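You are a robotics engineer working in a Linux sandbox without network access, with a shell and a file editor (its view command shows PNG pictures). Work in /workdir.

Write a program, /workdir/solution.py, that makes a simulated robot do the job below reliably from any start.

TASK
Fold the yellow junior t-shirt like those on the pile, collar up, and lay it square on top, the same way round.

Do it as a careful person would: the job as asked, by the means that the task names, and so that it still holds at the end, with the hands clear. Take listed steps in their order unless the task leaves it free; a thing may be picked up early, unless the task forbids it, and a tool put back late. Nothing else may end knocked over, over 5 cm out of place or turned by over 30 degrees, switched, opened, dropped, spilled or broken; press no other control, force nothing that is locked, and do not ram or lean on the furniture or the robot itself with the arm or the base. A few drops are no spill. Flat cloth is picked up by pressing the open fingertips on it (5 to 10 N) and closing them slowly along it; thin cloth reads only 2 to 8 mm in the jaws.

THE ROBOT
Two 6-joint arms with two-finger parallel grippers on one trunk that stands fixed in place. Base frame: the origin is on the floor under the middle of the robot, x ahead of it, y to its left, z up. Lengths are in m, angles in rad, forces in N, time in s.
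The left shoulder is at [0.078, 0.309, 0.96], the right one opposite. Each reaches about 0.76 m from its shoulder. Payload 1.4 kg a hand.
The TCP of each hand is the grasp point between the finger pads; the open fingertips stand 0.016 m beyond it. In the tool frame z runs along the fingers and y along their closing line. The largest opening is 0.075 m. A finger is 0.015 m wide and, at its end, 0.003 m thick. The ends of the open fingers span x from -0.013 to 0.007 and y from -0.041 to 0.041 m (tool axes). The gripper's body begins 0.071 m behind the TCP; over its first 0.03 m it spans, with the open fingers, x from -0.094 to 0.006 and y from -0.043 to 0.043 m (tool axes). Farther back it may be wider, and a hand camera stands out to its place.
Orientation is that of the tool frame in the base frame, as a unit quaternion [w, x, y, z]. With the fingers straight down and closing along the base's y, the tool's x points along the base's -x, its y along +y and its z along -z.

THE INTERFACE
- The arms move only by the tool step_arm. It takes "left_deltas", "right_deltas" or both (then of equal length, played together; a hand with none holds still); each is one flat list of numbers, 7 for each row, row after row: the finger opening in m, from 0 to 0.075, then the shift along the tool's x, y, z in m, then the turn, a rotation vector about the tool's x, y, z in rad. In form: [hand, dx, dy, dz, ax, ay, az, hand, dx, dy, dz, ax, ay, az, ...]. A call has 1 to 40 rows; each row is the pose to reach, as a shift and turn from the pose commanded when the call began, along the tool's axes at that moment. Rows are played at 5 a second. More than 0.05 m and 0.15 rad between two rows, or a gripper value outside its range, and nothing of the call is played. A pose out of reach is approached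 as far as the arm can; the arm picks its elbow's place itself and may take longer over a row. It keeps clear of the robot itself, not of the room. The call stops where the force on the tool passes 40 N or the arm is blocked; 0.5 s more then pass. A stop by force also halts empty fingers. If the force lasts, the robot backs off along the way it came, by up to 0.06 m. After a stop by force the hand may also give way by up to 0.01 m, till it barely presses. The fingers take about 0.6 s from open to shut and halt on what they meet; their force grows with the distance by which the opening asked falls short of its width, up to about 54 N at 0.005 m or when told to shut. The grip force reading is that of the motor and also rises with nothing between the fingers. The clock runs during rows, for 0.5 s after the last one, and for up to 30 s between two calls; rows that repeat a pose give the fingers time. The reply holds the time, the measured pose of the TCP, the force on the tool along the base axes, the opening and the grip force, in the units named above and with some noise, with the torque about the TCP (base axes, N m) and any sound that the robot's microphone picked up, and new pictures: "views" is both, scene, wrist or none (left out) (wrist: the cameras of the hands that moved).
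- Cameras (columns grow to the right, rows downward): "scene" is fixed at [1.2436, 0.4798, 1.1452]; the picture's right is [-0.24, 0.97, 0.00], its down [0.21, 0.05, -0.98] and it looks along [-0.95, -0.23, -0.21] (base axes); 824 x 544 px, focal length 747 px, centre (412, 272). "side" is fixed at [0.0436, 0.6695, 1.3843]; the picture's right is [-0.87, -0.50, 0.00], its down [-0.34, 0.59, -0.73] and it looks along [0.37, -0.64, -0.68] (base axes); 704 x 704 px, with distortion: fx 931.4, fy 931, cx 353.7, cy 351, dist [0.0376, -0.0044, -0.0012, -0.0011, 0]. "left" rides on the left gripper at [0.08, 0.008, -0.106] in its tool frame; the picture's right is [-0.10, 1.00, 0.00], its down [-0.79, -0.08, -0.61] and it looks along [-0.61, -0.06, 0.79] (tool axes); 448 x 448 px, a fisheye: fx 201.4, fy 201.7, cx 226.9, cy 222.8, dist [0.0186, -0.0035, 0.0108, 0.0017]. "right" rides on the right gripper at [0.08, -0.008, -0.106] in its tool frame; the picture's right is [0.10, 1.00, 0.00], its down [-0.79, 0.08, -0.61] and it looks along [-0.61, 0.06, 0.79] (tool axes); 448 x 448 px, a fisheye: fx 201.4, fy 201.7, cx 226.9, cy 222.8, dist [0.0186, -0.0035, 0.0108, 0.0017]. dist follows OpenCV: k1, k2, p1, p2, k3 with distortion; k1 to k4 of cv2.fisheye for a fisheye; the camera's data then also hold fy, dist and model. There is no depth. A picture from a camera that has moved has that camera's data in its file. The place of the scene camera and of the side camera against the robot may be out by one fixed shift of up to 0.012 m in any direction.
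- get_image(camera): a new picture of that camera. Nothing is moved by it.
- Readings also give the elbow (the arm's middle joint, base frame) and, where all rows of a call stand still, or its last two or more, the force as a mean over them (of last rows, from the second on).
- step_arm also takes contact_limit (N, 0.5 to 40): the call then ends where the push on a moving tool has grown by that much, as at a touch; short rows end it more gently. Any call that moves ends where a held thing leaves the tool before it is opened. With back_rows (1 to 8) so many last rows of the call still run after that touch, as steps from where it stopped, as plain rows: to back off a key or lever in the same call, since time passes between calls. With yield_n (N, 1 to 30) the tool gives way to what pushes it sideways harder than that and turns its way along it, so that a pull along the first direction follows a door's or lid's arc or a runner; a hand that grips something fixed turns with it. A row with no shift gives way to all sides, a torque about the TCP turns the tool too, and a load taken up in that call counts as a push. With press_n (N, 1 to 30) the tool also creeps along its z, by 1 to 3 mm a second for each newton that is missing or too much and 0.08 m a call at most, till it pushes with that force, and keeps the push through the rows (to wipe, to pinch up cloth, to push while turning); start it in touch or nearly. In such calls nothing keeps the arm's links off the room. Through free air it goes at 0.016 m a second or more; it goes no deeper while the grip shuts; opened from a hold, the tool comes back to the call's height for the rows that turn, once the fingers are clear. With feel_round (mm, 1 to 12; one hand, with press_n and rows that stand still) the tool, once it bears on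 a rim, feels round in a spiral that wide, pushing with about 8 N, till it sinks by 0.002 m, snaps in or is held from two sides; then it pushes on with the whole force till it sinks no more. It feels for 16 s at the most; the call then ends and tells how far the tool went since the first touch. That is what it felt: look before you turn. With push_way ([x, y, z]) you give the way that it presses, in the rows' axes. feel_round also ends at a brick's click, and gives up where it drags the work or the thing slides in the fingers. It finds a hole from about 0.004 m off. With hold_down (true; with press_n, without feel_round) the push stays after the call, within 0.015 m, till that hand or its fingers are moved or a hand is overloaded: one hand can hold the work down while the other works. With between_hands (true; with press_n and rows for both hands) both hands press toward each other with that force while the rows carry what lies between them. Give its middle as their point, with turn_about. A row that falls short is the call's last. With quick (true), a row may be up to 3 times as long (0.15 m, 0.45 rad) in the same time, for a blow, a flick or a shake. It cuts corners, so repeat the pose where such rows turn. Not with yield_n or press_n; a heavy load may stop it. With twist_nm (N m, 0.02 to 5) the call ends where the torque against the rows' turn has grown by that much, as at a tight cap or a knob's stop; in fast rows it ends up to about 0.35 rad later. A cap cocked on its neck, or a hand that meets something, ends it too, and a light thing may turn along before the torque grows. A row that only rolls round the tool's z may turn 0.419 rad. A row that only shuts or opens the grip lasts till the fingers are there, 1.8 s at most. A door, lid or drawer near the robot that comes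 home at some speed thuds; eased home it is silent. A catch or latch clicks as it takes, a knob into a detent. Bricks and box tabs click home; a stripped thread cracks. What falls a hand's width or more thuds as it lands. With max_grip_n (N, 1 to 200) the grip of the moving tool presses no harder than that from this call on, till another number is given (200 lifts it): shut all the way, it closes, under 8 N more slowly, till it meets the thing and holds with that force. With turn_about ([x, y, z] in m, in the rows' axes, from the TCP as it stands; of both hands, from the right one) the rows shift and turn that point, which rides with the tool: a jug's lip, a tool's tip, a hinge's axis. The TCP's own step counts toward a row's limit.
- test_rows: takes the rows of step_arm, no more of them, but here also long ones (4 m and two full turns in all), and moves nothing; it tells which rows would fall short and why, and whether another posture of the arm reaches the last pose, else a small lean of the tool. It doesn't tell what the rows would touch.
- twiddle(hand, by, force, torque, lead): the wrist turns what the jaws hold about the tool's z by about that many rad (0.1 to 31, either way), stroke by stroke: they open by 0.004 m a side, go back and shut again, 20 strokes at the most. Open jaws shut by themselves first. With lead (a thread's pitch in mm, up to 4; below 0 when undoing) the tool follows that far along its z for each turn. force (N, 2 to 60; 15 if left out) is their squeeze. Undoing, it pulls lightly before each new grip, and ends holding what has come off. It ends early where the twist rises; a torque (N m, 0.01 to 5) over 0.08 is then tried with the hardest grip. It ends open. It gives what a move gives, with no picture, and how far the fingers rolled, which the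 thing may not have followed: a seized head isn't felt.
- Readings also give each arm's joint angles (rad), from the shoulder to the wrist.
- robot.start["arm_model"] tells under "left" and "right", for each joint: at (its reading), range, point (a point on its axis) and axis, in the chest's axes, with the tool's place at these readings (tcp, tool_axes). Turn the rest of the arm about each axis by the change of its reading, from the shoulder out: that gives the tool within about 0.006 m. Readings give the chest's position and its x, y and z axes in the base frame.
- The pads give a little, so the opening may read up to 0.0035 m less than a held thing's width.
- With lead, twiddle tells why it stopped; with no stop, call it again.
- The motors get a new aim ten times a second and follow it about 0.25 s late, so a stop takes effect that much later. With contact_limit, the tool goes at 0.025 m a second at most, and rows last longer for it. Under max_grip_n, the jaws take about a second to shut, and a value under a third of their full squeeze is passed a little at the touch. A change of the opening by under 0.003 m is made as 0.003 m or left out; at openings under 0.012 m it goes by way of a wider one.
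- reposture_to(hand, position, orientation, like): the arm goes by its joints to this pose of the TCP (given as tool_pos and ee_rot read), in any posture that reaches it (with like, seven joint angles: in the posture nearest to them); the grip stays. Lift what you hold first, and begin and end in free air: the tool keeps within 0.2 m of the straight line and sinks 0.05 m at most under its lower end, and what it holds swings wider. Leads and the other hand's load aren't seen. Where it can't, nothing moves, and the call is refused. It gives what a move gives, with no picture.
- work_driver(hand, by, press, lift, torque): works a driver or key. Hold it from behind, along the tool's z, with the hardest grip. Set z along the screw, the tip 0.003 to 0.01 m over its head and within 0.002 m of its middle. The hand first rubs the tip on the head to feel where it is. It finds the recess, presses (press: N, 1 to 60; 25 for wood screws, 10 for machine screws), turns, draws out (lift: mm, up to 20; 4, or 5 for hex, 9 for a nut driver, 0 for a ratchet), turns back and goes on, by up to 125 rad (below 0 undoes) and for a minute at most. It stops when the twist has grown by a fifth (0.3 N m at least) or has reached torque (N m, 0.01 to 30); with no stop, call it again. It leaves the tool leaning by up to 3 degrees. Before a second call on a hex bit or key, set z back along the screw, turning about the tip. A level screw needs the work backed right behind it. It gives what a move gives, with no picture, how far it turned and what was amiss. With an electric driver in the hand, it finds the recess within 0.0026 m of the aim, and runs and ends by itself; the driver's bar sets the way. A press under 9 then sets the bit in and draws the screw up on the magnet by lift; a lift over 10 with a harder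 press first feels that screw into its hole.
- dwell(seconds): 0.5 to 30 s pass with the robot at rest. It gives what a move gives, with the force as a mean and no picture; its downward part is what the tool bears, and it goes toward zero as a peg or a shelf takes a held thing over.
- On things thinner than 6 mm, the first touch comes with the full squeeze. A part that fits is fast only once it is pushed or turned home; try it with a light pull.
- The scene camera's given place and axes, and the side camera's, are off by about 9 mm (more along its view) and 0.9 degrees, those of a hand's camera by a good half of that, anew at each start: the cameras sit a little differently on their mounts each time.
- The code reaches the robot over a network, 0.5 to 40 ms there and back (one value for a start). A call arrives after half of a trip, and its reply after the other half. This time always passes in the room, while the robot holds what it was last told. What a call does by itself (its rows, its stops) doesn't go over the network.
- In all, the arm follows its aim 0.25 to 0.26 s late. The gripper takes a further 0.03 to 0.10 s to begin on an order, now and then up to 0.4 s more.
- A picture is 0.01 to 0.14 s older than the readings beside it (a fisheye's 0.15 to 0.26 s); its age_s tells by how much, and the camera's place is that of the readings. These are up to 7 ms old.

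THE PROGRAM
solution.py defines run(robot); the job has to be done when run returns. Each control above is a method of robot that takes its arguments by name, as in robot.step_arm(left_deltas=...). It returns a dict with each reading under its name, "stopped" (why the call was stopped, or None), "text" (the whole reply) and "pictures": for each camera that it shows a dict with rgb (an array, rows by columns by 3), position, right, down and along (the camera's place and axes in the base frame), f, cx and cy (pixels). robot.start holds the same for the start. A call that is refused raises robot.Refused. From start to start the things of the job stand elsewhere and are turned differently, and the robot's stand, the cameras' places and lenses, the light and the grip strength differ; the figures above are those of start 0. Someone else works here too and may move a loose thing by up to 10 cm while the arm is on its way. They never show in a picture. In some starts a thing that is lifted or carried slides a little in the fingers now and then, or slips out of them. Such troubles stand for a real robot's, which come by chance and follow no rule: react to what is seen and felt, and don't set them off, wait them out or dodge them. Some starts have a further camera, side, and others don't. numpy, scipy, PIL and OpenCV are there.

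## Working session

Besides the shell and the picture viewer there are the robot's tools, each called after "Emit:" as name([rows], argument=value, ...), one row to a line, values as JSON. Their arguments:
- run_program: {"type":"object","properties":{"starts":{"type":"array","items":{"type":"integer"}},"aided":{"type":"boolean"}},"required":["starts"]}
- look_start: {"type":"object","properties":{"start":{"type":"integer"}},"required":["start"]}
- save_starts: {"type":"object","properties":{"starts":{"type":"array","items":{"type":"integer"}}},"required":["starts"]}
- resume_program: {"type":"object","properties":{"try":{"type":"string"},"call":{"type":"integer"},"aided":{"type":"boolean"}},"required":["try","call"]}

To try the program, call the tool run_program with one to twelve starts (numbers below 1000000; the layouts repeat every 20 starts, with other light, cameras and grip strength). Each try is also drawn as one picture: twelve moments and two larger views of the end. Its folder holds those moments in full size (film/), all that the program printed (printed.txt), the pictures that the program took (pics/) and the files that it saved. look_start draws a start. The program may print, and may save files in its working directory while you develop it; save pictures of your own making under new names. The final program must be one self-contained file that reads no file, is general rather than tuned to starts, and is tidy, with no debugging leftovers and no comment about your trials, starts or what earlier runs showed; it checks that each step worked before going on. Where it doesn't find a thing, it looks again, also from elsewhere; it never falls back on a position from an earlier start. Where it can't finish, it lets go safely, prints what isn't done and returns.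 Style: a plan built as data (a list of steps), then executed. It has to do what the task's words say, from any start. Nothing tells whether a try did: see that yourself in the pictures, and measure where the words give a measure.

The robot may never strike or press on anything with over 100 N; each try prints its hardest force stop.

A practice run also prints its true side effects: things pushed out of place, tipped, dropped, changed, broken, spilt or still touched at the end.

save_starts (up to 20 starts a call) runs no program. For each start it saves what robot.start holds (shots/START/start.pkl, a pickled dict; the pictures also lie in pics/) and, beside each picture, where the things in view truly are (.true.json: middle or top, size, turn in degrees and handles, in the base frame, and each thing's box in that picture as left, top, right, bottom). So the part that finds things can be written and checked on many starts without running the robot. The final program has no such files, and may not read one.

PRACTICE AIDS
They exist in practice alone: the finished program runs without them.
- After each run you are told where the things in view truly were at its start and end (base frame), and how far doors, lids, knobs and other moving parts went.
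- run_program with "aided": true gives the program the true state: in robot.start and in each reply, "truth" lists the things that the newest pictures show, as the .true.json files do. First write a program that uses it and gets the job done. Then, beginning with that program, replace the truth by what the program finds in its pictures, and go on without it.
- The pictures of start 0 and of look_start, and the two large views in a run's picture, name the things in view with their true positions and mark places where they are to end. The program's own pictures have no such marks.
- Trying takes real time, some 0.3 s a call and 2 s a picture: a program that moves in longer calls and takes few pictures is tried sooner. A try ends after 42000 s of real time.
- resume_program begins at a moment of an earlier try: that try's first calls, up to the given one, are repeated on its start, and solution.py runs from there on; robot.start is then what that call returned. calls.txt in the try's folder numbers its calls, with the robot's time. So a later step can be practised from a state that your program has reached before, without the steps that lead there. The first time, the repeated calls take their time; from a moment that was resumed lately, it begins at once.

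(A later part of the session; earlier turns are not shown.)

```bash
cd /workdir; cat src/e_push.py src/f_site.py
```

```text
# ---------------------------------------------------------------- sliding the pile

# A fingertip pushes on a face (0: toward the collar, then on round to the left), so far to the left
# of the pile's point of balance, over that distance.
Stroke = namedtuple("Stroke", "face side distance")
Obstacle = namedtuple("Obstacle", "outline margin cost")  # the cost is for each metre by which the pile comes too near
BALANCE = -0.008  # that point, from the pile's middle toward the collar
DEPTHS, SIDES_OF_FACE = HALF[[0, 1, 0, 1]] + [BALANCE, 0, -BALANCE, 0], np.array([0.054, 0.064, 0.054, 0.064])
GYRATION = 0.0061  # square of the radius at which the table's friction acts on the pile


def pushed(place, stroke, share=1.0):
    """Where a stroke, or a share of it, leaves the pile."""
    distance = share * stroke.distance
    swing = -distance * stroke.side / GYRATION
    way, heading = place.heading + stroke.face * np.pi / 2 + swing / 2, place.heading + swing
    chord = (distance * np.sinc(swing / 2 / np.pi))[..., None] * unit(way)
    return Place(place.middle + chord + BALANCE * (unit(place.heading) - unit(heading)), heading)


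def contact(place, stroke):
    """Where the fingertip is when it touches the pile, and which way it pushes."""
    way = place.heading + stroke.face * np.pi / 2
    offset = stroke.side[..., None] * unit(way + np.pi / 2) - DEPTHS[stroke.face][..., None] * unit(way)
    return place.middle + BALANCE * unit(place.heading) + offset, way


def misplacement(place, goal):
    return length(place.middle - goal.middle), abs(wrap(place.heading - goal.heading))


class Pusher:
    """Plans strokes on the pile's lowest shirt that take the pile to a goal."""

    # Without and with the folded shirt riding on it: the pile's top, the force that slides it, how near its goal it
    # should end, and how near to the arm's base and how far from it it can be pushed, by the angle between push and arm.
    ANGLES = rad([0, 30, 60, 90, 120, 150, 180])
    BARE = PILE_TOP + 0.003, 1.5, 0.03, [0.33, 0.25, 0.21, 0, 0, 0, 0], [0.715, 0.72, 0.685, 0.645, 0.56, 0.48, 0.41]
    LADEN = PILE_TOP + 0.04, 1.9, 0.022, [0.38, 0.3, 0.24, 0, 0, 0, 0], [0.715, 0.715, 0.67, 0.6, 0.5, 0.43, 0.38]
    ACROSS = unit(rad([[24], [-24]]))  # an arm that reaches across the robot stays ahead of a line with this normal
    CELL, CELLS = np.array([0.02, 0.02, rad(10)]), np.array([27, 75, 29])  # the grid of places: x, y, turn from the goal
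    CORNER = np.array([0.24, -0.74, rad(-140)])
    HOPELESS, DRAGGING = 8.0, 2.0  # costs: of a pile that no strokes take to the goal, and of dragging it there instead
    # The corners of the closed fingertips, and the rest of the hand: fingers, body, rail, camera and wrist.
    FINGERTIPS = np.column_stack(combinations([-0.005, 0.01], [-0.004, 0.004], [0.0]))
    HAND = np.array([(x, side * y, -z) for side in (-1, 1) for x, y, z in [
        *((x, y, z) for y, z in ((0.01, 0.02), (0.019, 0.04), (0.031, 0.055), (0.032, 0.08)) for x in (0.01, -0.005 - z)),
        (0.01, 0.043, 0.087), (-0.091, 0.043, 0.087), (-0.037, 0.068, 0.116), (-0.105, 0, 0.116),
        (0.075, 0.02, 0.1), (0.105, 0.02, 0.125), (-0.041, 0.04, 0.18)]])

    def __init__(self, arms, table, goal, load, obstacle=None, outward=False):
        """Work out, for a grid of places, the cost of getting to the goal from each, or outward from it to each."""
        self.arms, self.table, self.goal, self.obstacle = arms, table, goal, obstacle
        self.top, self.force, self.tolerance, *self.reach = load
        self.failed = []  # where strokes began that came to grief
        self.visited = []  # where the pile has been
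        self.corner = goal.middle - self.CELL * np.round((goal.middle - self.CORNER) / self.CELL)  # one cell is the goal
        grid = self.corner + self.CELL * np.column_stack(combinations(*map(range, self.CELLS)))
        places = Place(grid * [1, 1, 0], goal.heading + grid[:, 2])
        usable = np.nonzero(table.depth(places.middle) > 0.08)[0]
        moves = []
        for stroke in map(Stroke._make, zip(*self.strokes(7, [0.02, 0.04, 0.065, 0.095]))):
            costs = self.cost(pushed(select(places, usable), stroke, -1.0 * outward), stroke).min(0)
            starts = usable[np.isfinite(costs)]
            moves.append((starts.astype(np.int32), costs[np.isfinite(costs)].astype(np.float32),
                          self.cells(pushed(select(places, starts), stroke, -1.0 if outward else 1.0))))
        values = self.untidiness(places)
        for _ in range(14):
            self.values = ndimage.gaussian_filter(values.reshape(self.CELLS), 0.4)
            for starts, costs, ends in moves:
                values[starts] = np.minimum(values[starts], costs + self.lookup(ends))

    def strokes(self, sides, distances):
        """Strokes that keep well away from the pile's corners."""
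        face, side, distance = combinations(np.arange(4), np.linspace(-1, 1, sides), distances)
        strokes = Stroke(face, side * SIDES_OF_FACE[face], distance)
        return select(strokes, abs(pushed(Place(0, 0), strokes).heading) < 0.85)

    def cells(self, places):
        grid = np.column_stack([places.middle[:, :2], wrap(places.heading - self.goal.heading)])
        return ((grid - self.corner) / self.CELL).T.astype(np.float32)

    def lookup(self, cells):
        return ndimage.map_coordinates(self.values, cells, order=1, cval=self.HOPELESS)

    def untidiness(self, place):
        """The cost of leaving the pile at a place."""
        away, askew = misplacement(place, self.goal)
        error = (away ** 2 + (0.12 * askew) ** 2) / self.tolerance ** 2
        return np.minimum(0.2 * error + 0.1 * error ** 2, self.HOPELESS)

    def remaining(self, places):
        """The cost of getting to the goal from each place."""
        return np.minimum(self.untidiness(places), self.lookup(self.cells(places)))

    def or_dragged(self, places):
        """The same, or that of dragging the pile where that is less."""
        return np.minimum(self.remaining(places), self.DRAGGING + 3 * misplacement(places, self.goal)[0])

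    def cost(self, place, stroke):
        """The cost of strokes for each hand."""
        margins, trespass = 1.0, 0.0
        for share in (0, 1):
            now = pushed(place, stroke, share)
            tip, way = contact(now, stroke)
            offsets = tip - [[at(self.arms[hand].base, 0)] for hand in HANDS]
            angles = abs(wrap(way - bearing(offsets)))
            near, far = (np.interp(angles, self.ANGLES, limits) for limits in self.reach)
            for margin in (self.table.depth(now.middle) - 0.08, self.table.depth(tip - 0.03 * unit(way)),
                           tip[:, 0] - 0.245 - 0.11 * np.maximum(0, np.cos(way)), length(offsets) - near,
                           far - length(offsets), (offsets * self.ACROSS).sum(-1)):
                margins = np.minimum(margins, margin)
            if self.obstacle:
                points = np.concatenate([pile_points(now), (tip - 0.03 * unit(way))[:, None]], 1)
                trespass += self.obstacle.cost * np.maximum(0, self.obstacle.outline.depth(points).max(1) + self.obstacle.margin)
        return np.where(margins < 0, np.inf,
                        0.13 + 10 * stroke.distance ** 2 + 6 * np.maximum(0, 0.02 - margins) + trespass)

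    def drag_goal(self, place):
        """Where the pile is best drawn in to before it is pushed; that is where it is if strokes alone do better."""
        shifts = 0.02 * np.column_stack(combinations(np.arange(-9, 10), np.arange(-6, 7), [0]))
        shifts = shifts[shifts @ unit(bearing(-place.middle)) >= 0.7 * length(shifts)]
        places = Place(place.middle + shifts, np.full(len(shifts), place.heading))
        return places.middle[np.argmin(self.remaining(places) + self.DRAGGING * shifts.any(1) + 3 * length(shifts))]

    def next_stroke(self, place):
        """The best stroke, with the hand for it and its path; None if the pile is best left where it is."""
        strokes = self.strokes(19, np.arange(0.018, 0.1, 0.011))
        ends = pushed(place, strokes)
        totals = self.cost(place, strokes) + self.remaining(ends)
        for away, askew in (misplacement(ends, earlier) for earlier in self.visited):
            totals += 0.25 * np.exp(-(away / 0.035) ** 2 - (askew / 0.3) ** 2)
        self.visited.append(place)
        for tip in self.failed:
            totals += length(contact(place, strokes)[0] - tip) < 0.04
        for side, index in zip(*np.unravel_index(np.argsort(totals, axis=None)[:150], totals.shape)):
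            if totals[side, index] < self.untidiness(place):
                hand, stroke = HANDS[side], select(strokes, index)
                path = self.path(hand, place, stroke)
                if path:
                    return stroke, hand, path
        return None

    def postures(self, hand, tip, way, stroke):
        """Postures, with their costs, in which the closed fingers meet the pile steeply, and at its lowest shirt first."""
        arm = self.arms[hand]
        yaw, tilt, lean = combinations(rad(np.arange(-110, 111, 10)), rad([8, 14, 21, 28, 35, 43]), rad(np.arange(-50, 51, 10)))
        frames = spin(-tilt[:, None] * unit(way + np.pi / 2)) @ downward(bearing(tip - arm.base) + yaw, lean, way + np.pi / 2)
        ends, body = (points @ frames.transpose(0, 2, 1) for points in (self.FINGERTIPS, self.HAND))
        leading = ends[np.arange(len(ends)), (ends @ unit(way)).argmax(1)]
        lowest = ends[..., 2].min(1)
        q, _ = solved = arm.solve(tip - np.column_stack([leading[:, :2], lowest]), frames)
        freedom = np.minimum(arm.freedom(*solved, arm.pose(q).tip, frames), 2.8 - q[:, 2])
        heights = body[..., 2] - lowest[:, None]
        behind = np.minimum(*((leading[:, None] - body) @ unit(way + error) for error in (-0.1, 0.1)))
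        beside = abs(stroke.side + (body - leading[:, None]) @ unit(way + np.pi / 2)) - HALF[1 - stroke.face % 2] - 0.02
        clearance = np.minimum(np.max([TABLE + heights - self.top - 0.01, behind - 0.05 * heights, beside], 0),
                               heights - 0.006 + 0.1 * self.HAND[:, 2]).min(1)
        wedge = (behind / heights)[:, self.HAND[:, 2] == -0.02].min(1)
        fault = 40 * np.maximum(0, 0.08 - freedom) + 300 * np.maximum(0, -clearance)
        return q, fault + 0.2 * (1 + frames[:, 2, 2]) + 0.6 * np.maximum(0, wedge - 0.15) + 40 * (leading[:, 2] - lowest)

    def path(self, hand, place, stroke):
        """The hand's poses from before a stroke till after it, and the forces it exerts; None if it has none."""
        tips, ways = contact(pushed(place, stroke, np.array([0, 0, 0.25, 0.5, 0.75, 1, 1])), stroke)
        ahead, loaded = np.array([[-0.025, 0, 0.003, 0.003, 0.003, 0.003, -0.02], [0, 0.3, 1, 1, 1, 1, 0]])
        layers = []
        for tip, way in zip(tips + ahead[:, None] * unit(ways) + TABLE * UP, ways):
            q, cost = self.postures(hand, tip, way, stroke)
            q, cost = q[cost < 1], cost[cost < 1]
            if not len(q):
                return None
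            totals = cost[None] + (layers[-1][2][:, None] + ((q - layers[-1][0][:, None]) ** 2).sum(-1) if layers else 0)
            layers.append((q, totals.argmin(0), totals.min(0)))
        choice, path = layers[-1][2].argmin(), []
        for q, came_from, _ in layers[::-1]:
            path.insert(0, q[choice])
            choice = came_from[choice]
        if abs(np.diff(path, axis=0)).max() < 0.9:
            return self.arms[hand].pose(np.array(path)), self.force * loaded[:, None] * unit(ways)
        return None
# ---------------------------------------------------------------- where the shirt is laid

# A way of laying down what hangs from both hands, which stand abreast, from a place on that level. The room that it
# takes is given as half widths at distances ahead; the cloth needs the table from so far ahead, and is next taken so far ahead.
Laying = namedtuple("Laying", "width lean level path distances half_widths borne grip", defaults=[None] * 4)
# A stop on its path. Distance ahead, height and the fingers' forward tilt are for both hands, or for the left and the right.
Stop = namedtuple("Stop", "ahead height tilt aside", defaults=(0, 0))

BY_SLEEVES = Laying(0.42, 10, TABLE, [(-0.04, 0.44), (-0.08, 0.34), (0.19, 0.07), (0.23, 0.035)],
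                    (0, 0.3), (0.2, 0.2), -0.02, 0.02)
BY_HEM = Laying(0.31, 10, TABLE, [(0.25, 0.47), (0.4, 0.44), (0.38, 0.38), (0.03, 0.05), (0, 0.02)],
                (0, 0.4), (0.22, 0.22), 0.08, 0.19)
IN_HALF = Laying(0.28, 10, TABLE, [(0.12, 0.3), (0.175, 0.26), (0.145, 0.205), (0.1, 0.168), (0, 0.135, 10),
                                   (-0.085, 0.045, 20), (-0.11, 0.02, 22)], (-0.155, 0.05, 0.14), (0.18, 0.22, 0.11))
BY_SIDE = Laying(0.148, (28, 23), TABLE, [(-0.09, 0.05), (-0.02, 0.2), (0.02, 0.39)])
ON_PILE = Laying(0.157, (28, 22), PILE_TOP, [
    (-0.05, 0.345, 45, 0.005), (-0.05, (0.275, 0.265), 45, 0.005), ((-0.012, -0.015), (0.225, 0.218), 50, 0.005),
    ((0.066, 0.077), (0.195, 0.192), 50, 0.005), ((0.124, 0.173), (0.166, 0.172), 50, 0.005),
    ((0.089, 0.114), 0.135, 50, 0.003), ((0.034, 0.038), 0.1, 52), (-0.026, 0.07, 55), ((-0.063, -0.067), 0.035, 55)])


def waypoints(laying, place):
    path = []
    for stop in (Stop(*entry) for entry in laying.path):
        path.append({})
        for hand, ahead, height, tilt in zip(HANDS, *(np.broadcast_to(value, 2) for value in stop[:3])):
            middle = at(place.middle, laying.level) + turn(2, place.heading) @ [ahead, stop.aside, height]
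            path[-1][hand] = abreast(middle, place.heading, laying.width, rad(laying.lean), rad(tilt))[hand]
    return path


def crosswise(place):
    """The same place, facing the shirt's right side."""
    return Place(place.middle, place.heading - np.pi / 2)


def side_grip(place):
    """The hands on the left fold line of the shirt folded in half."""
    return abreast(at(place.middle + FOLD_LINE * unit(place.heading + np.pi / 2), TABLE), place.heading - np.pi / 2,
                   0.14, rad([28, 26]))


def strain(motion, path, grip=None):
    """How hard it is for the arms to go along a path and to pinch with given poses."""
    costs = np.array([motion.choose(poses)[1] for poses in path])
    total = 0.04 * costs.sum() + np.maximum(0, costs - 3.2).sum() + costs[-1]
    if grip:
        joints, cost = motion.choose(grip, level=12)
        twists = [motion.arms[hand].pose(q).frame[:, 1] @ grip[hand].frame[:, 0] for hand, q in joints.items()]
        total += 2 * cost + 30 * np.square(twists).sum()
    return total


def places(xs, ys, headings):
    x, y, heading = combinations(xs, ys, rad(headings))
    return Place(np.column_stack([x, y, 0 * x]), heading)


def overlap(laying, site, pile, margin=0.02):
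    """How far the room that a laying takes at a site reaches into the pile's; either may be many places."""
    ahead, aside, _ = np.moveaxis((pile_points(pile) - site.middle[..., None, :]) @ turn(2, site.heading), -1, 0)
    inside = np.min([ahead - laying.distances[0], laying.distances[-1] - ahead,
                     np.interp(ahead, laying.distances, laying.half_widths) - abs(aside)], 0)
    return np.maximum(0, inside.max(-1) + margin)


def clear_of(pile, laying, site):
    """The site, moved ahead as far as the pile's true place calls for."""
    sites = Place(site.middle + np.outer(np.arange(0, 0.061, 0.01), unit(site.heading)), np.full(7, site.heading))
    return select(sites, overlap(laying, sites, pile).argmin())


def cheapest(choices, costs, further):
    """The choice whose cost, with its further cost, is the least, and that sum."""
    total, best = np.inf, 0
    for i in np.argsort(costs):
        if costs[i] < total:
            total, best = min((total, best), (costs[i] + further(select(choices, i)), i))
    return select(choices, best), total


def spreading_site(motion, table, piles, laying):
    """Where the shirt's near end is best laid, and the cost of that."""
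    sites = places(np.arange(0.28, 0.56, 0.03), np.arange(-0.2, 0.33, 0.04), np.arange(-15, 61, 15))
    costs = 30 * np.maximum(0, -table.depth(rectangle(sites, laying.borne, laying.grip + 0.15, 0.19)).min(1))
    costs += sum(40 * overlap(laying, sites, pile) for pile in piles)
    costs += 3 * abs(sites.middle[:, 0] + laying.grip - 0.36) + 4 * (sites.middle[:, 1] - 0.08) ** 2 + 0.6 * sites.heading ** 2

    def effort(site):
        path = waypoints(laying, site)
        return strain(motion, [path[1], path[-1]],
                      abreast(at(site.middle + laying.grip * unit(site.heading), TABLE), site.heading, 0.28, rad(10)))

    return cheapest(sites, costs, effort)


def folding_sites(motion, table, way_out, way_back):
    """Places for the shirt folded in half and for the pile beside it, where both arms work best."""
    halves = places(np.arange(0.405, 0.59, 0.035), np.arange(-0.08, 0.26, 0.03), [45, 55, 65, 75])
    overhang = np.maximum(0, -table.depth(rectangle(halves, -0.1, 0.2, 0.14)).min(1))
    half_costs = 30 * overhang + 20 * (halves.heading - rad(52)) ** 2
    for i in np.nonzero(overhang < 0.04)[0]:
        site = select(halves, i)
        half_costs[i] += strain(motion, [waypoints(IN_HALF, site)[k] for k in (1, -1)], side_grip(site))
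    half_costs[overhang >= 0.04] = np.inf
    piles = places(np.arange(0.37, 0.62, 0.03), np.arange(-0.36, 0.37, 0.02), [50, 60, 70, 80, 90, 100])
    pile_costs = (way_out.or_dragged(piles) + way_back.remaining(piles)) / 2 + 3 * (piles.middle[:, 1] > 0)
    pile_costs[table.depth(piles.middle) < 0.09] = np.inf
    pile_costs += [(half_costs + 40 * overlap(IN_HALF, halves, pile)).min() for pile in map(Place._make, zip(*piles))]

    def effort(pile):
        middle, heading = crosswise(pile)
        path = waypoints(ON_PILE, Place(middle + turn(2, heading) @ [0.006, -0.013, 0], heading))  # with reach to spare
        return sum(motion.choose(path[k], straight=True)[1] for k in (0, 4, -1))

    pile, _ = cheapest(piles, pile_costs, effort)
    return select(halves, (half_costs + 40 * overlap(IN_HALF, halves, pile)).argmin()), pile


def waiting_site(motion, table, way_out, half_site, pile_site):
    """Where the pile has to wait while the shirt is spread; None if it leaves room enough where it is."""
    def cramped(pile):
        return spreading_site(motion, table, [pile], BY_SLEEVES)[1] + spreading_site(motion, table, [pile, pile_site], BY_HEM)[1] > 5

    if not cramped(way_out.goal):
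        return None
    if not cramped(pile_site):
        return pile_site
    piles = places(np.arange(0.36, 0.7, 0.02), np.arange(-0.66, 0.67, 0.02), np.arange(-30, 181, 15))
    overshot = piles._replace(middle=piles.middle + 0.02 * unit(bearing(piles.middle)))
    costs = way_out.or_dragged(piles) + Pusher(motion.arms, table, pile_site, Pusher.BARE).remaining(overshot)
    costs += 40 * overlap(IN_HALF, half_site, piles)
    for laying in (BY_SLEEVES, BY_HEM):
        costs += 40 * overlap(laying, spreading_site(motion, table, [], laying)[0], piles, 0.05)
    return select(piles, costs.argmin())
```

```bash
cd /workdir; cat src/g_job.py src/h_plan.py
```

```text
# ---------------------------------------------------------------- the job

# Where the right hand looks round at first (the left mirrors it): fingertip, yaw, tilt, way of the tilt.
SURVEY = [((0.42, -0.14, 0.97), 0, 0, 0), ((0.50, -0.26, 0.98), 95, 15, 0), ((0.56, -0.24, 1.08), 15, 50, 15),
          ((0.60, -0.20, 0.95), -60, 35, 10), ((0.33, -0.20, 0.93), 50, 20, 100), ((0.42, -0.36, 0.97), -105, 0, 0),
          ((0.42, -0.42, 0.99), -15, 20, -105)]


# How cloth is pinched (lean of the fingers, their opening) and drawn taut (step in width, pull on the hands).
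Hold = namedtuple("Hold", "lean jaws stride tension")
SLEEVES, HEM, SIDES = Hold(36, 0.05, 0.05, 0.028), Hold(10, 0.035, 0.03, 0.02), Hold(10, 0.032, 0.02, 0.018)
ANY_CLOTH, FOUR_LAYERS = 0.0009, 0.005  # the least that the shut jaws read
ONE_EDGE = 0.0055  # and the most
STEEP, REACH = 0.62, 0.68  # how far from an arm's base its fingers still point steeply down, and still pinch cloth
PRESS = 8.0  # the fingertips' force when they drag the pile
HEAP = 0.05  # a shirt that covers less area than this lies in a heap


def grips(left, right, hold):
    """The hands' poses to pinch the cloth at two spots."""
    return abreast(at((left + right) / 2, TABLE), bearing(left - right) - np.pi / 2, length(left - right), rad(hold.lean))


class Job:
    log = hook = staticmethod(lambda *a: None)  # DEV

    def __init__(self, robot):
        self.motion = Motion(robot)
        self.arms = self.motion.arms
        self.lenses = {hand: Lens(robot.start["pictures"][hand], self.arms[hand].pose(self.motion.reading(hand)))
                       for hand in HANDS}
        self.calibration = Calibration(self.arms)
        self.table = self.shirt = None  # outlines
        self.middle, self.heading = None, 0.0  # where the loose shirt lies
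        self.pile = self.home = None  # where the pile is, and where it belongs
        self.half_site = self.pile_site = None  # where the shirt is folded in half, and where it is laid on the pile
        self.waiting_site = None  # where the pile stands till then, if it is in the way
        self.way_back = None  # plans the pushes that take the pile home
        self.top_print = None  # once the shirt is on the pile: the pile's place as seen from the shirt's
        self.failures = 0  # how often the present step has failed

    # ---- looking

    def photograph(self, joints, hands=None):
        """Go to these joints and take a picture with each of the hands."""
        self.motion.jaws.update(dict.fromkeys(joints, Lens.JAWS))
        self.motion.glide(joints, hold=2, views="wrist")
        readings = {hand: self.motion.reading(hand) for hand in HANDS}
        views = [View(hand, self.lenses[hand], self.motion.reply["pictures"][hand]["rgb"], readings, self.arms)
                 for hand in hands or joints]
        self.calibration.place(views)
        for view in views:
            self.calibration.add(view)
        return views

    def look(self, points, spots):
        """Look at points from above a spot for each hand; a hand with none keeps out of the way."""
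        options = {hand: self.lenses[hand].vantages(self.arms[hand], points, spot) for hand, spot in spots.items()}
        return self.photograph(self.motion.pick({**self.motion.parking(), **options})[0], spots)

    def nearer_hand(self, point):
        return min(HANDS, key=lambda hand: length(point - self.arms[hand].base))

    def tie(self, sights, z):
        for part in (1, 2):
            self.calibration.tie([sight.view for sight in sights], [sight[part] for sight in sights], z)
        self.calibration.fit()

    def look_everywhere(self):
        views = []
        for tip, yaw, tilt, toward in SURVEY:
            poses = {hand: Pose(np.array(tip) * [1, side, 1] + 0.03 * self.failures * UP,
                                downward(rad(side * yaw + 10 * self.failures), rad(tilt), rad(side * toward)))
                     for hand, side in zip(HANDS, (-1, 1))}
            views += self.photograph(self.motion.choose(poses)[0])
        self.calibration.fit()
        return views

    def survey(self):
        """Look all round: find the arms' errors, the pile, the table and the loose shirt."""
        views = self.look_everywhere()
        sights = agreeing(prints(views, PRINT_LEVEL, (0.4, 0), 1.0), PRINT_LEVEL)
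        if not sights:
            raise Setback("the pile is not in sight")
        self.tie(sights, PRINT_LEVEL)
        self.pile = place_of(sights, PRINT_LEVEL)
        self.table = find_table(views, self.pile.middle)
        self.shirt = Shape(views, Plot(self.pile.middle, 0.7, 0.004), self.table, self.pile)
        self.middle = self.shirt.middle
        self.find_pile(both=True)
        self.choose_sites()

    def choose_sites(self):
        self.way_back = Pusher(self.arms, self.table, self.pile, Pusher.LADEN)
        way_out = Pusher(self.arms, self.table, self.pile, Pusher.BARE, outward=True)
        self.half_site, self.pile_site = folding_sites(self.motion, self.table, way_out, self.way_back)
        self.waiting_site = waiting_site(self.motion, self.table, way_out, self.half_site, self.pile_site)
        self.log('   sites', self.half_site, self.pile_site, self.waiting_site)

    def look_round(self, reach):
        """Look at the loose shirt from four sides."""
        points = at(self.middle, TABLE) + np.vstack([reach * unit(np.arange(8) * np.pi / 4), np.zeros(3)])
        self.calibration.forget_shirts()
        views = []
        for way in rad([45, 135]):
            views += self.look(points, {"left": self.middle + 0.14 * unit(way), "right": self.middle - 0.14 * unit(way)})
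        self.calibration.fit()
        return views

    def find_shirt(self, reach, z=None):
        """Find the loose shirt's outline; if its print shows on the level z, give the place that it tells."""
        views = self.look_round(reach)
        sights = agreeing(prints(views, z, self.middle, 0.18), z) if z else []
        sights = [sight for sight in sights if length(at(sight.view.ground(sight.flag, z), 0) - self.pile.middle) > 0.12]
        if sights:
            self.tie(sights, z)
        try:
            self.shirt = Shape(views, Plot(self.middle, 0.4, 0.002), self.table, self.pile)
        except Setback:
            self.middle = Shape(self.look_everywhere(), Plot(self.middle, 0.8, 0.004), self.table, self.pile).middle
            raise
        self.middle = self.shirt.middle
        return self.shirt.squared(place_of(sights, z)) if sights else None

    # ---- the shirt

    def take(self, spots, jaws, least=ANY_CLOTH, most=np.inf):
        """Pinch the cloth at a spot for each hand; gives the poses taken."""
        spots, cost = self.motion.levelled(spots, Outline(pile_points(self.pile)))
        self.log('   take cost %.2f' % cost)
        if cost > 6:
            raise Setback("the hands cannot reach the shirt")
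        self.motion.pinch(spots, jaws)
        self.log('   took', [self.motion.opening(hand) for hand in HANDS])
        if min(self.motion.opening(hand) for hand in spots) < least:
            raise Setback("a hand got too little cloth")
        if max(self.motion.opening(hand) for hand in spots) > most:
            raise Setback("a hand got too much cloth")
        return spots

    def carry(self, path, **options):
        """Move the cloth that the hands hold."""
        try:
            self.motion.carry(path, **options)
        except Setback as setback:
            raise Crumpled(setback) from setback
        if min(self.motion.opening(hand) for hand in path[0]) < ANY_CLOTH:
            raise Crumpled("the cloth slipped out of a hand")

    def drawn_near(self, left, right):
        """Two spots on the cloth; one that its own hand cannot reach, the other hand first draws nearer and outward."""
        spots = dict(zip(HANDS, (left, right)))
        for hand, (tip, frame) in grips(left, right, SLEEVES).items():
            base, helper = at(self.arms[hand].base, 0), other(hand)
            if length(spots[hand] - base) > REACH:
                outward = unit(bearing(spots[hand] - spots[helper]))
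                spots[hand] = base + STEEP * unit(bearing(spots[hand] + 0.12 * outward - base))
                frame = self.take({helper: Pose(tip, frame)}, SLEEVES.jaws)[helper].frame
                self.carry([{helper: Pose(point, frame)} for point in (tip + 0.025 * UP, at(spots[hand], TABLE + 0.015))])
                self.motion.let_go([helper])
                self.hook('drawn')
        return spots.values()

    def hang_and_lay(self, left, right, hold, laying, site):
        """Pinch the cloth at two spots, lift it, draw it taut by feel, and lay it down."""
        width = length(left - right)
        spots = self.take(grips(left, right, hold), hold.jaws, most=ONE_EDGE + 0.001 * self.failures)
        path = [{hand: Pose(tip + height * UP, frame) for hand, (tip, frame) in spots.items()} for height in (0.02, 0.14)]
        while width < 0.56:
            self.carry(path + waypoints(laying._replace(width=width), site)[:1])
            excess = self.motion.tension() - hold.tension
            self.log('   width %.3f tension %.3f' % (width, excess + hold.tension))
            if excess > -0.008:
                width -= np.clip(excess / 0.6, -0.02, 0.04)
                break
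            path, width = [], width + hold.stride
        self.hook('hang')
        self.carry(waypoints(laying._replace(width=width), site))
        self.motion.let_go(HANDS)
        self.laid(laying, site)

    def laid(self, laying, site):
        self.middle, self.heading = site.middle + np.mean(laying.distances) * unit(site.heading), site.heading

    def open_site(self):
        return spreading_site(self.motion, self.table, [self.pile], BY_SLEEVES)[0]

    def open_out(self):
        """Hang the shirt up by its sleeves, and lay it down with the hem toward the robot."""
        seen = self.find_shirt(0.12) if self.shirt.area < HEAP else self.find_shirt(0.2, TABLE + 0.008)
        self.hook('heap')
        inset, cuff = (0.011, 0.005, 0.017, 0.023)[self.failures], self.shirt.cuff()
        if self.shirt.covers(Place(self.middle, self.heading), -0.13, 0.13, 0.12) > 0.995 or (seen and self.shirt.area > HEAP):
            ways = (seen.heading if seen else self.heading) + np.array([1.4, -1.4])
            spots = [self.shirt.outermost(way) - 2 * inset * unit(way) for way in ways]
        else:
            corner, along, inward = cuff or (self.shirt.farthest(self.middle), 0, 0)
            far = self.shirt.farthest(corner)
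            way = (corner - far) / length(corner - far)
            spots = corner + (0.03 * along + 0.017 * inward if cuff else -inset * way), far + inset * way
        self.hang_and_lay(*self.drawn_near(*sorted(spots, key=bearing, reverse=True)), SLEEVES, BY_SLEEVES, self.open_site())

    def spread(self):
        """Hang the shirt up by its hem, and lay it out flat with the collar away from the robot."""
        site, _ = spreading_site(self.motion, self.table, [self.pile, self.waiting_site or self.pile_site], BY_HEM)
        self.find_shirt(0.18)
        self.hook('hem')
        left, right = self.shirt.end(self.heading)
        if length(left - right) < 0.2:
            raise Crumpled("the hem does not lie open")
        across = (left - right) / length(left - right)
        inward, inset = np.cross(across, UP), 0.02 + 0.006 * self.failures
        self.hang_and_lay(left + inset * (inward - across), right + inset * (inward + across), HEM, BY_HEM, site)

    def find_print(self, reach, z):
        seen = self.find_shirt(reach, z)
        self.hook('print')
        if not seen:
            raise Crumpled("the print does not show")
        return seen

    def fold_in_half(self):
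        """Lift the shirt by the line across its middle, and lay it down with the collar half on top."""
        middle, heading = seen = self.find_print(0.2, TABLE + 0.005)
        line = crosswise(Place(middle - 0.124 * unit(heading), heading))
        edges = np.array(self.shirt.span(line, 0.02))
        self.log('   flat', seen, edges, self.shirt.covers(seen, -0.26, 0.055, 0.135), self.shirt.area)
        if self.shirt.covers(seen, -0.26, 0.055, 0.135) < 0.98 - 0.02 * self.failures or np.ptp(edges) > 0.37:
            raise Crumpled("the shirt does not lie flat")
        self.hang_and_lay(*(line.middle + edge * unit(line.heading) for edge in edges + [0.022, -0.022]),
                          SIDES, IN_HALF, clear_of(self.pile, IN_HALF, self.half_site))

    def fold_onto_pile(self):
        """Lift the shirt by one fold line, so that this side falls behind, and lay it on the pile over the other."""
        self.find_pile(both=True)
        seen = self.find_print(0.17, TABLE + 0.015)
        back, front = self.shirt.span(seen, 0.08)
        self.log('   half', seen, back, front, self.shirt.span(seen, 0.2), self.shirt.covers(seen, back + 0.012, 0.05, 0.135))
        if not 0.195 < np.ptp(self.shirt.span(seen, 0.2)) < 0.26 or self.shirt.covers(seen, back + 0.012, 0.05, 0.135) < 0.96:
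            raise Crumpled("the shirt is not folded in half")
        left = unit(seen.heading + np.pi / 2)
        aside = np.mean(self.shirt.span(Place(seen.middle + (back + 0.03) * unit(seen.heading), bearing(left)), 0.008))
        seen = seen._replace(middle=seen.middle + np.clip(0.7 * aside + 0.003, -0.008, 0.008) * left)  # both flaps alike
        edge = self.shirt.span(Place(seen.middle + FOLD_LINE * left, seen.heading), 0.02)[0]
        grip = edge + 0.091 - 0.005 * self.failures
        self.log('   edge %.3f aside %.3f' % (edge, aside))
        held = Place(seen.middle + grip * unit(seen.heading), seen.heading)
        goal = Place(self.pile.middle + (grip - (front + back) / 2 + 0.009) * unit(self.pile.heading), self.pile.heading)
        path = waypoints(ON_PILE, crosswise(goal))
        self.take(side_grip(held), 0.074, FOUR_LAYERS - 0.0004 * self.failures)
        self.carry(waypoints(BY_SIDE, crosswise(held)) + path[:1])
        self.hook('hang')
        self.carry(path[1:], speed=0.11, exact=True)
        self.motion.let_go(HANDS, 0.025)
        self.middle, self.top_print = self.pile.middle, (np.zeros(3), 0.0)

    def inspect(self):
        """Look how the folded shirt lies on the pile; gives the spots where it stands up."""
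        z, views = PILE_TOP + 0.025, self.look_round(0.15)
        sights = agreeing(prints(views, z, self.middle, 0.1), z)
        self.hook('laid')
        if not sights:
            raise Setback("the print does not show")
        seen = place_of(sights, z)
        self.top_print = (self.pile.middle - seen.middle) @ turn(2, seen.heading), wrap(self.pile.heading - seen.heading)
        self.log('   top print', self.top_print)
        return bulges(views, self.pile)

    def pat_down(self):
        """Pat the folded shirt till it lies even."""
        for _ in range(2):
            spots = self.inspect()
            self.log('   bulges', [np.round((spot - self.pile.middle) @ turn(2, self.pile.heading) * 1000)[:2] for spot in spots])
            if not spots:
                return
            for spot in spots[:5]:
                self.motion.pat(at(spot, PILE_TOP + 0.004), Outline(pile_points(self.pile)))
        self.inspect()

    def free_hands(self):
        """Lay down what the hands still hold, let go and rise. One hand alone draws the cloth out across the robot's front."""
        shut = [hand for hand in HANDS if self.motion.jaws[hand] == 0]
        holding = [hand for hand in shut if self.motion.opening(hand) >= ANY_CLOTH]
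        if any(self.motion.height(hand) > TABLE + 0.11 for hand in holding):
            site, width = self.open_site(), length(self.motion.pose("left").tip - self.motion.pose("right").tip)
            self.motion.rise(HANDS)
            if len(holding) == 1:
                way, width = site.heading + (np.pi / 2 if "left" in holding else -np.pi / 2), 0
                site = Place(site.middle + 0.1 * unit(site.heading) - 0.08 * unit(way), way)
                self.motion.glide({other(holding[0]): self.arms[other(holding[0])].parked})
            path = waypoints(BY_SLEEVES._replace(width=width), site)
            self.motion.carry([{hand: poses[hand] for hand in holding} for poses in path])
            self.laid(BY_SLEEVES, site)
        if shut:
            self.motion.let_go(shut)
        self.motion.rise(HANDS)

    # ---- the pile

    def find_pile(self, both=False):
        """Look where the pile has got to, from further sides if need be."""
        z = PRINT_LEVEL if self.top_print is None else PILE_TOP + 0.02
        middle, hand = self.pile.middle, self.nearer_hand(self.pile.middle)
        points = rectangle(self.pile, -0.09, 0.04, 0.07) + z * UP
        self.calibration.forget_shirts()
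        for aside in ([0, 0, 0], [0.1, -0.08, 0], [-0.1, -0.08, 0], [0, 0.12, 0]):
            views = self.look(points, {hand: middle + aside})
            if both:
                views += self.look(points, {other(hand): middle + aside})
            sights = agreeing(prints(views, z, middle, 0.18), z)
            if sights:
                if len(sights) > 1 and self.top_print is None:
                    self.tie(sights, z)
                seen = place_of(sights, z)
                offset, swing = self.top_print or (np.zeros(3), 0)
                self.pile = Place(seen.middle + turn(2, seen.heading) @ offset, seen.heading + swing)
                return
        raise Setback("the pile is not in sight")

    def push_pile(self, pusher):
        """Push the pile, stroke by stroke, till no stroke takes it nearer to its goal."""
        for _ in range(20):
            best = pusher.next_stroke(self.pile)
            if not best:
                break
            stroke, hand, path = best
            pusher.failed.append(contact(self.pile, stroke)[0])
            self.motion.push(hand, *path)
            pusher.failed.pop()
            self.pile = pushed(self.pile, stroke)
            self.log('   stroke', hand, stroke, self.pile)
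            self.find_pile()
            self.hook('pushed')
        away, askew = misplacement(self.pile, pusher.goal)
        if away > 0.045 or askew > rad(25):
            raise Setback("the pile is not where it should be")

    def drag_pile(self, goal):
        """Press on the pile as near to its middle as steep fingers reach, and draw it a little way toward a point."""
        hand, top = self.nearer_hand(self.pile.middle), Outline(pile_points(self.pile))
        outward, way = self.pile.middle - at(self.arms[hand].base, 0), unit(bearing(goal - self.pile.middle))
        point = at(self.pile.middle - max(0, 1 - STEEP / length(outward)) * outward, PILE_TOP)
        distances = np.arange(0.02, 0.07, 0.005)
        distances = distances[top.depth(point + np.outer(distances, way)) > 0.022]  # fingers that slip stay on the pile
        if len(distances):
            distance = min(distances[-1], length(goal - self.pile.middle))
            spots, _ = self.motion.levelled({hand: Pose(point, downward(bearing(outward)))}, top)
            self.log('    drag', hand, distance, np.degrees(np.arccos(-spots[hand].frame[2, 2])))
            self.motion.drag(hand, spots[hand], way, distance, PRESS)
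            self.pile = self.pile._replace(middle=self.pile.middle + distance * way)
            self.find_pile()
            self.hook('pushed')

    def slide_pile(self, waiting):
        """Take the pile to where it waits, or to where the shirt is laid on it, unless it is there."""
        self.find_pile()
        if self.home is None:
            self.home = self.pile
            if misplacement(self.way_back.goal, self.home)[0] > 0.015:
                self.choose_sites()
        site = waiting and self.waiting_site or self.pile_site
        away, askew = misplacement(self.pile, site)
        if away > 0.03 or askew > rad(15):
            self.find_shirt(0.2)
            berth = (0.03, 60) if self.shirt.area < HEAP else (0.01, 10)  # a brushed heap would hide its cuff
            pusher = Pusher(self.arms, self.table, site, Pusher.BARE, Obstacle(self.shirt.outline(), *berth))
            goal = pusher.drag_goal(self.pile)
            for _ in range(6):
                if length(goal - self.pile.middle) > 0.025:
                    self.drag_pile(goal)
            self.push_pile(pusher)

    def room_to_spread(self):
        if self.waiting_site:
            self.slide_pile(waiting=True)

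    def room_to_fold(self):
        self.slide_pile(waiting=True)

    def fetch_pile(self):
        self.slide_pile(waiting=False)

    def return_pile(self):
        if self.home:
            if self.failures:
                self.find_pile()
            self.push_pile(self.way_back)
# ---------------------------------------------------------------- the plan

Step = namedtuple("Step", "name action tries")
PLAN = [
    Step("find the pile and the loose shirt", Job.survey, 3),
    Step("make room to spread the shirt", Job.room_to_spread, 3),
    Step("open the shirt out", Job.open_out, 4),
    Step("spread the shirt flat", Job.spread, 4),
    Step("make room to fold it", Job.room_to_fold, 3),
    Step("fold the shirt in half", Job.fold_in_half, 4),
    Step("have the pile where both hands reach it", Job.fetch_pile, 3),
    Step("fold its sides under and lay it on the pile", Job.fold_onto_pile, 4),
    Step("pat the folded shirt even", Job.pat_down, 2),
    Step("slide the pile back to its place", Job.return_pile, 3),
]
ANEW, TIDY_UP = 1, len(PLAN) - 1  # the steps to go on with when the shirt is crumpled, and when a step is given up


def run(robot):
    job = Job(robot)
    execute(job)  # DEV


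def execute(job, number=0):  # DEV
    robot = job.motion.robot  # DEV
    failures, undone = dict.fromkeys(PLAN, 0), []
    number = 0
    while number < len(PLAN):
        step = PLAN[number]
        job.failures = failures[step]
        job.log('>>', step.action.__name__)
        try:
            step.action(job)
            number += 1
        except (Setback, robot.Refused) as setback:
            print(f"Could not {step.name}: {setback}")
            job.log('>> SETBACK', repr(setback))
            job.hook('setback')
            failures[step] += 1
            if failures[step] == step.tries:
                undone += PLAN[number:max(TIDY_UP, number + 1)]
                number = max(TIDY_UP, number + 1)
            elif isinstance(setback, Crumpled):
                number = ANEW
            try:
                job.free_hands()
            except (Setback, robot.Refused) as trouble:
                print(f"Could not lay the shirt down: {trouble}")
    print("Not done: " + "; ".join(step.name for step in undone) if undone else "The shirt lies folded on the pile.")
```

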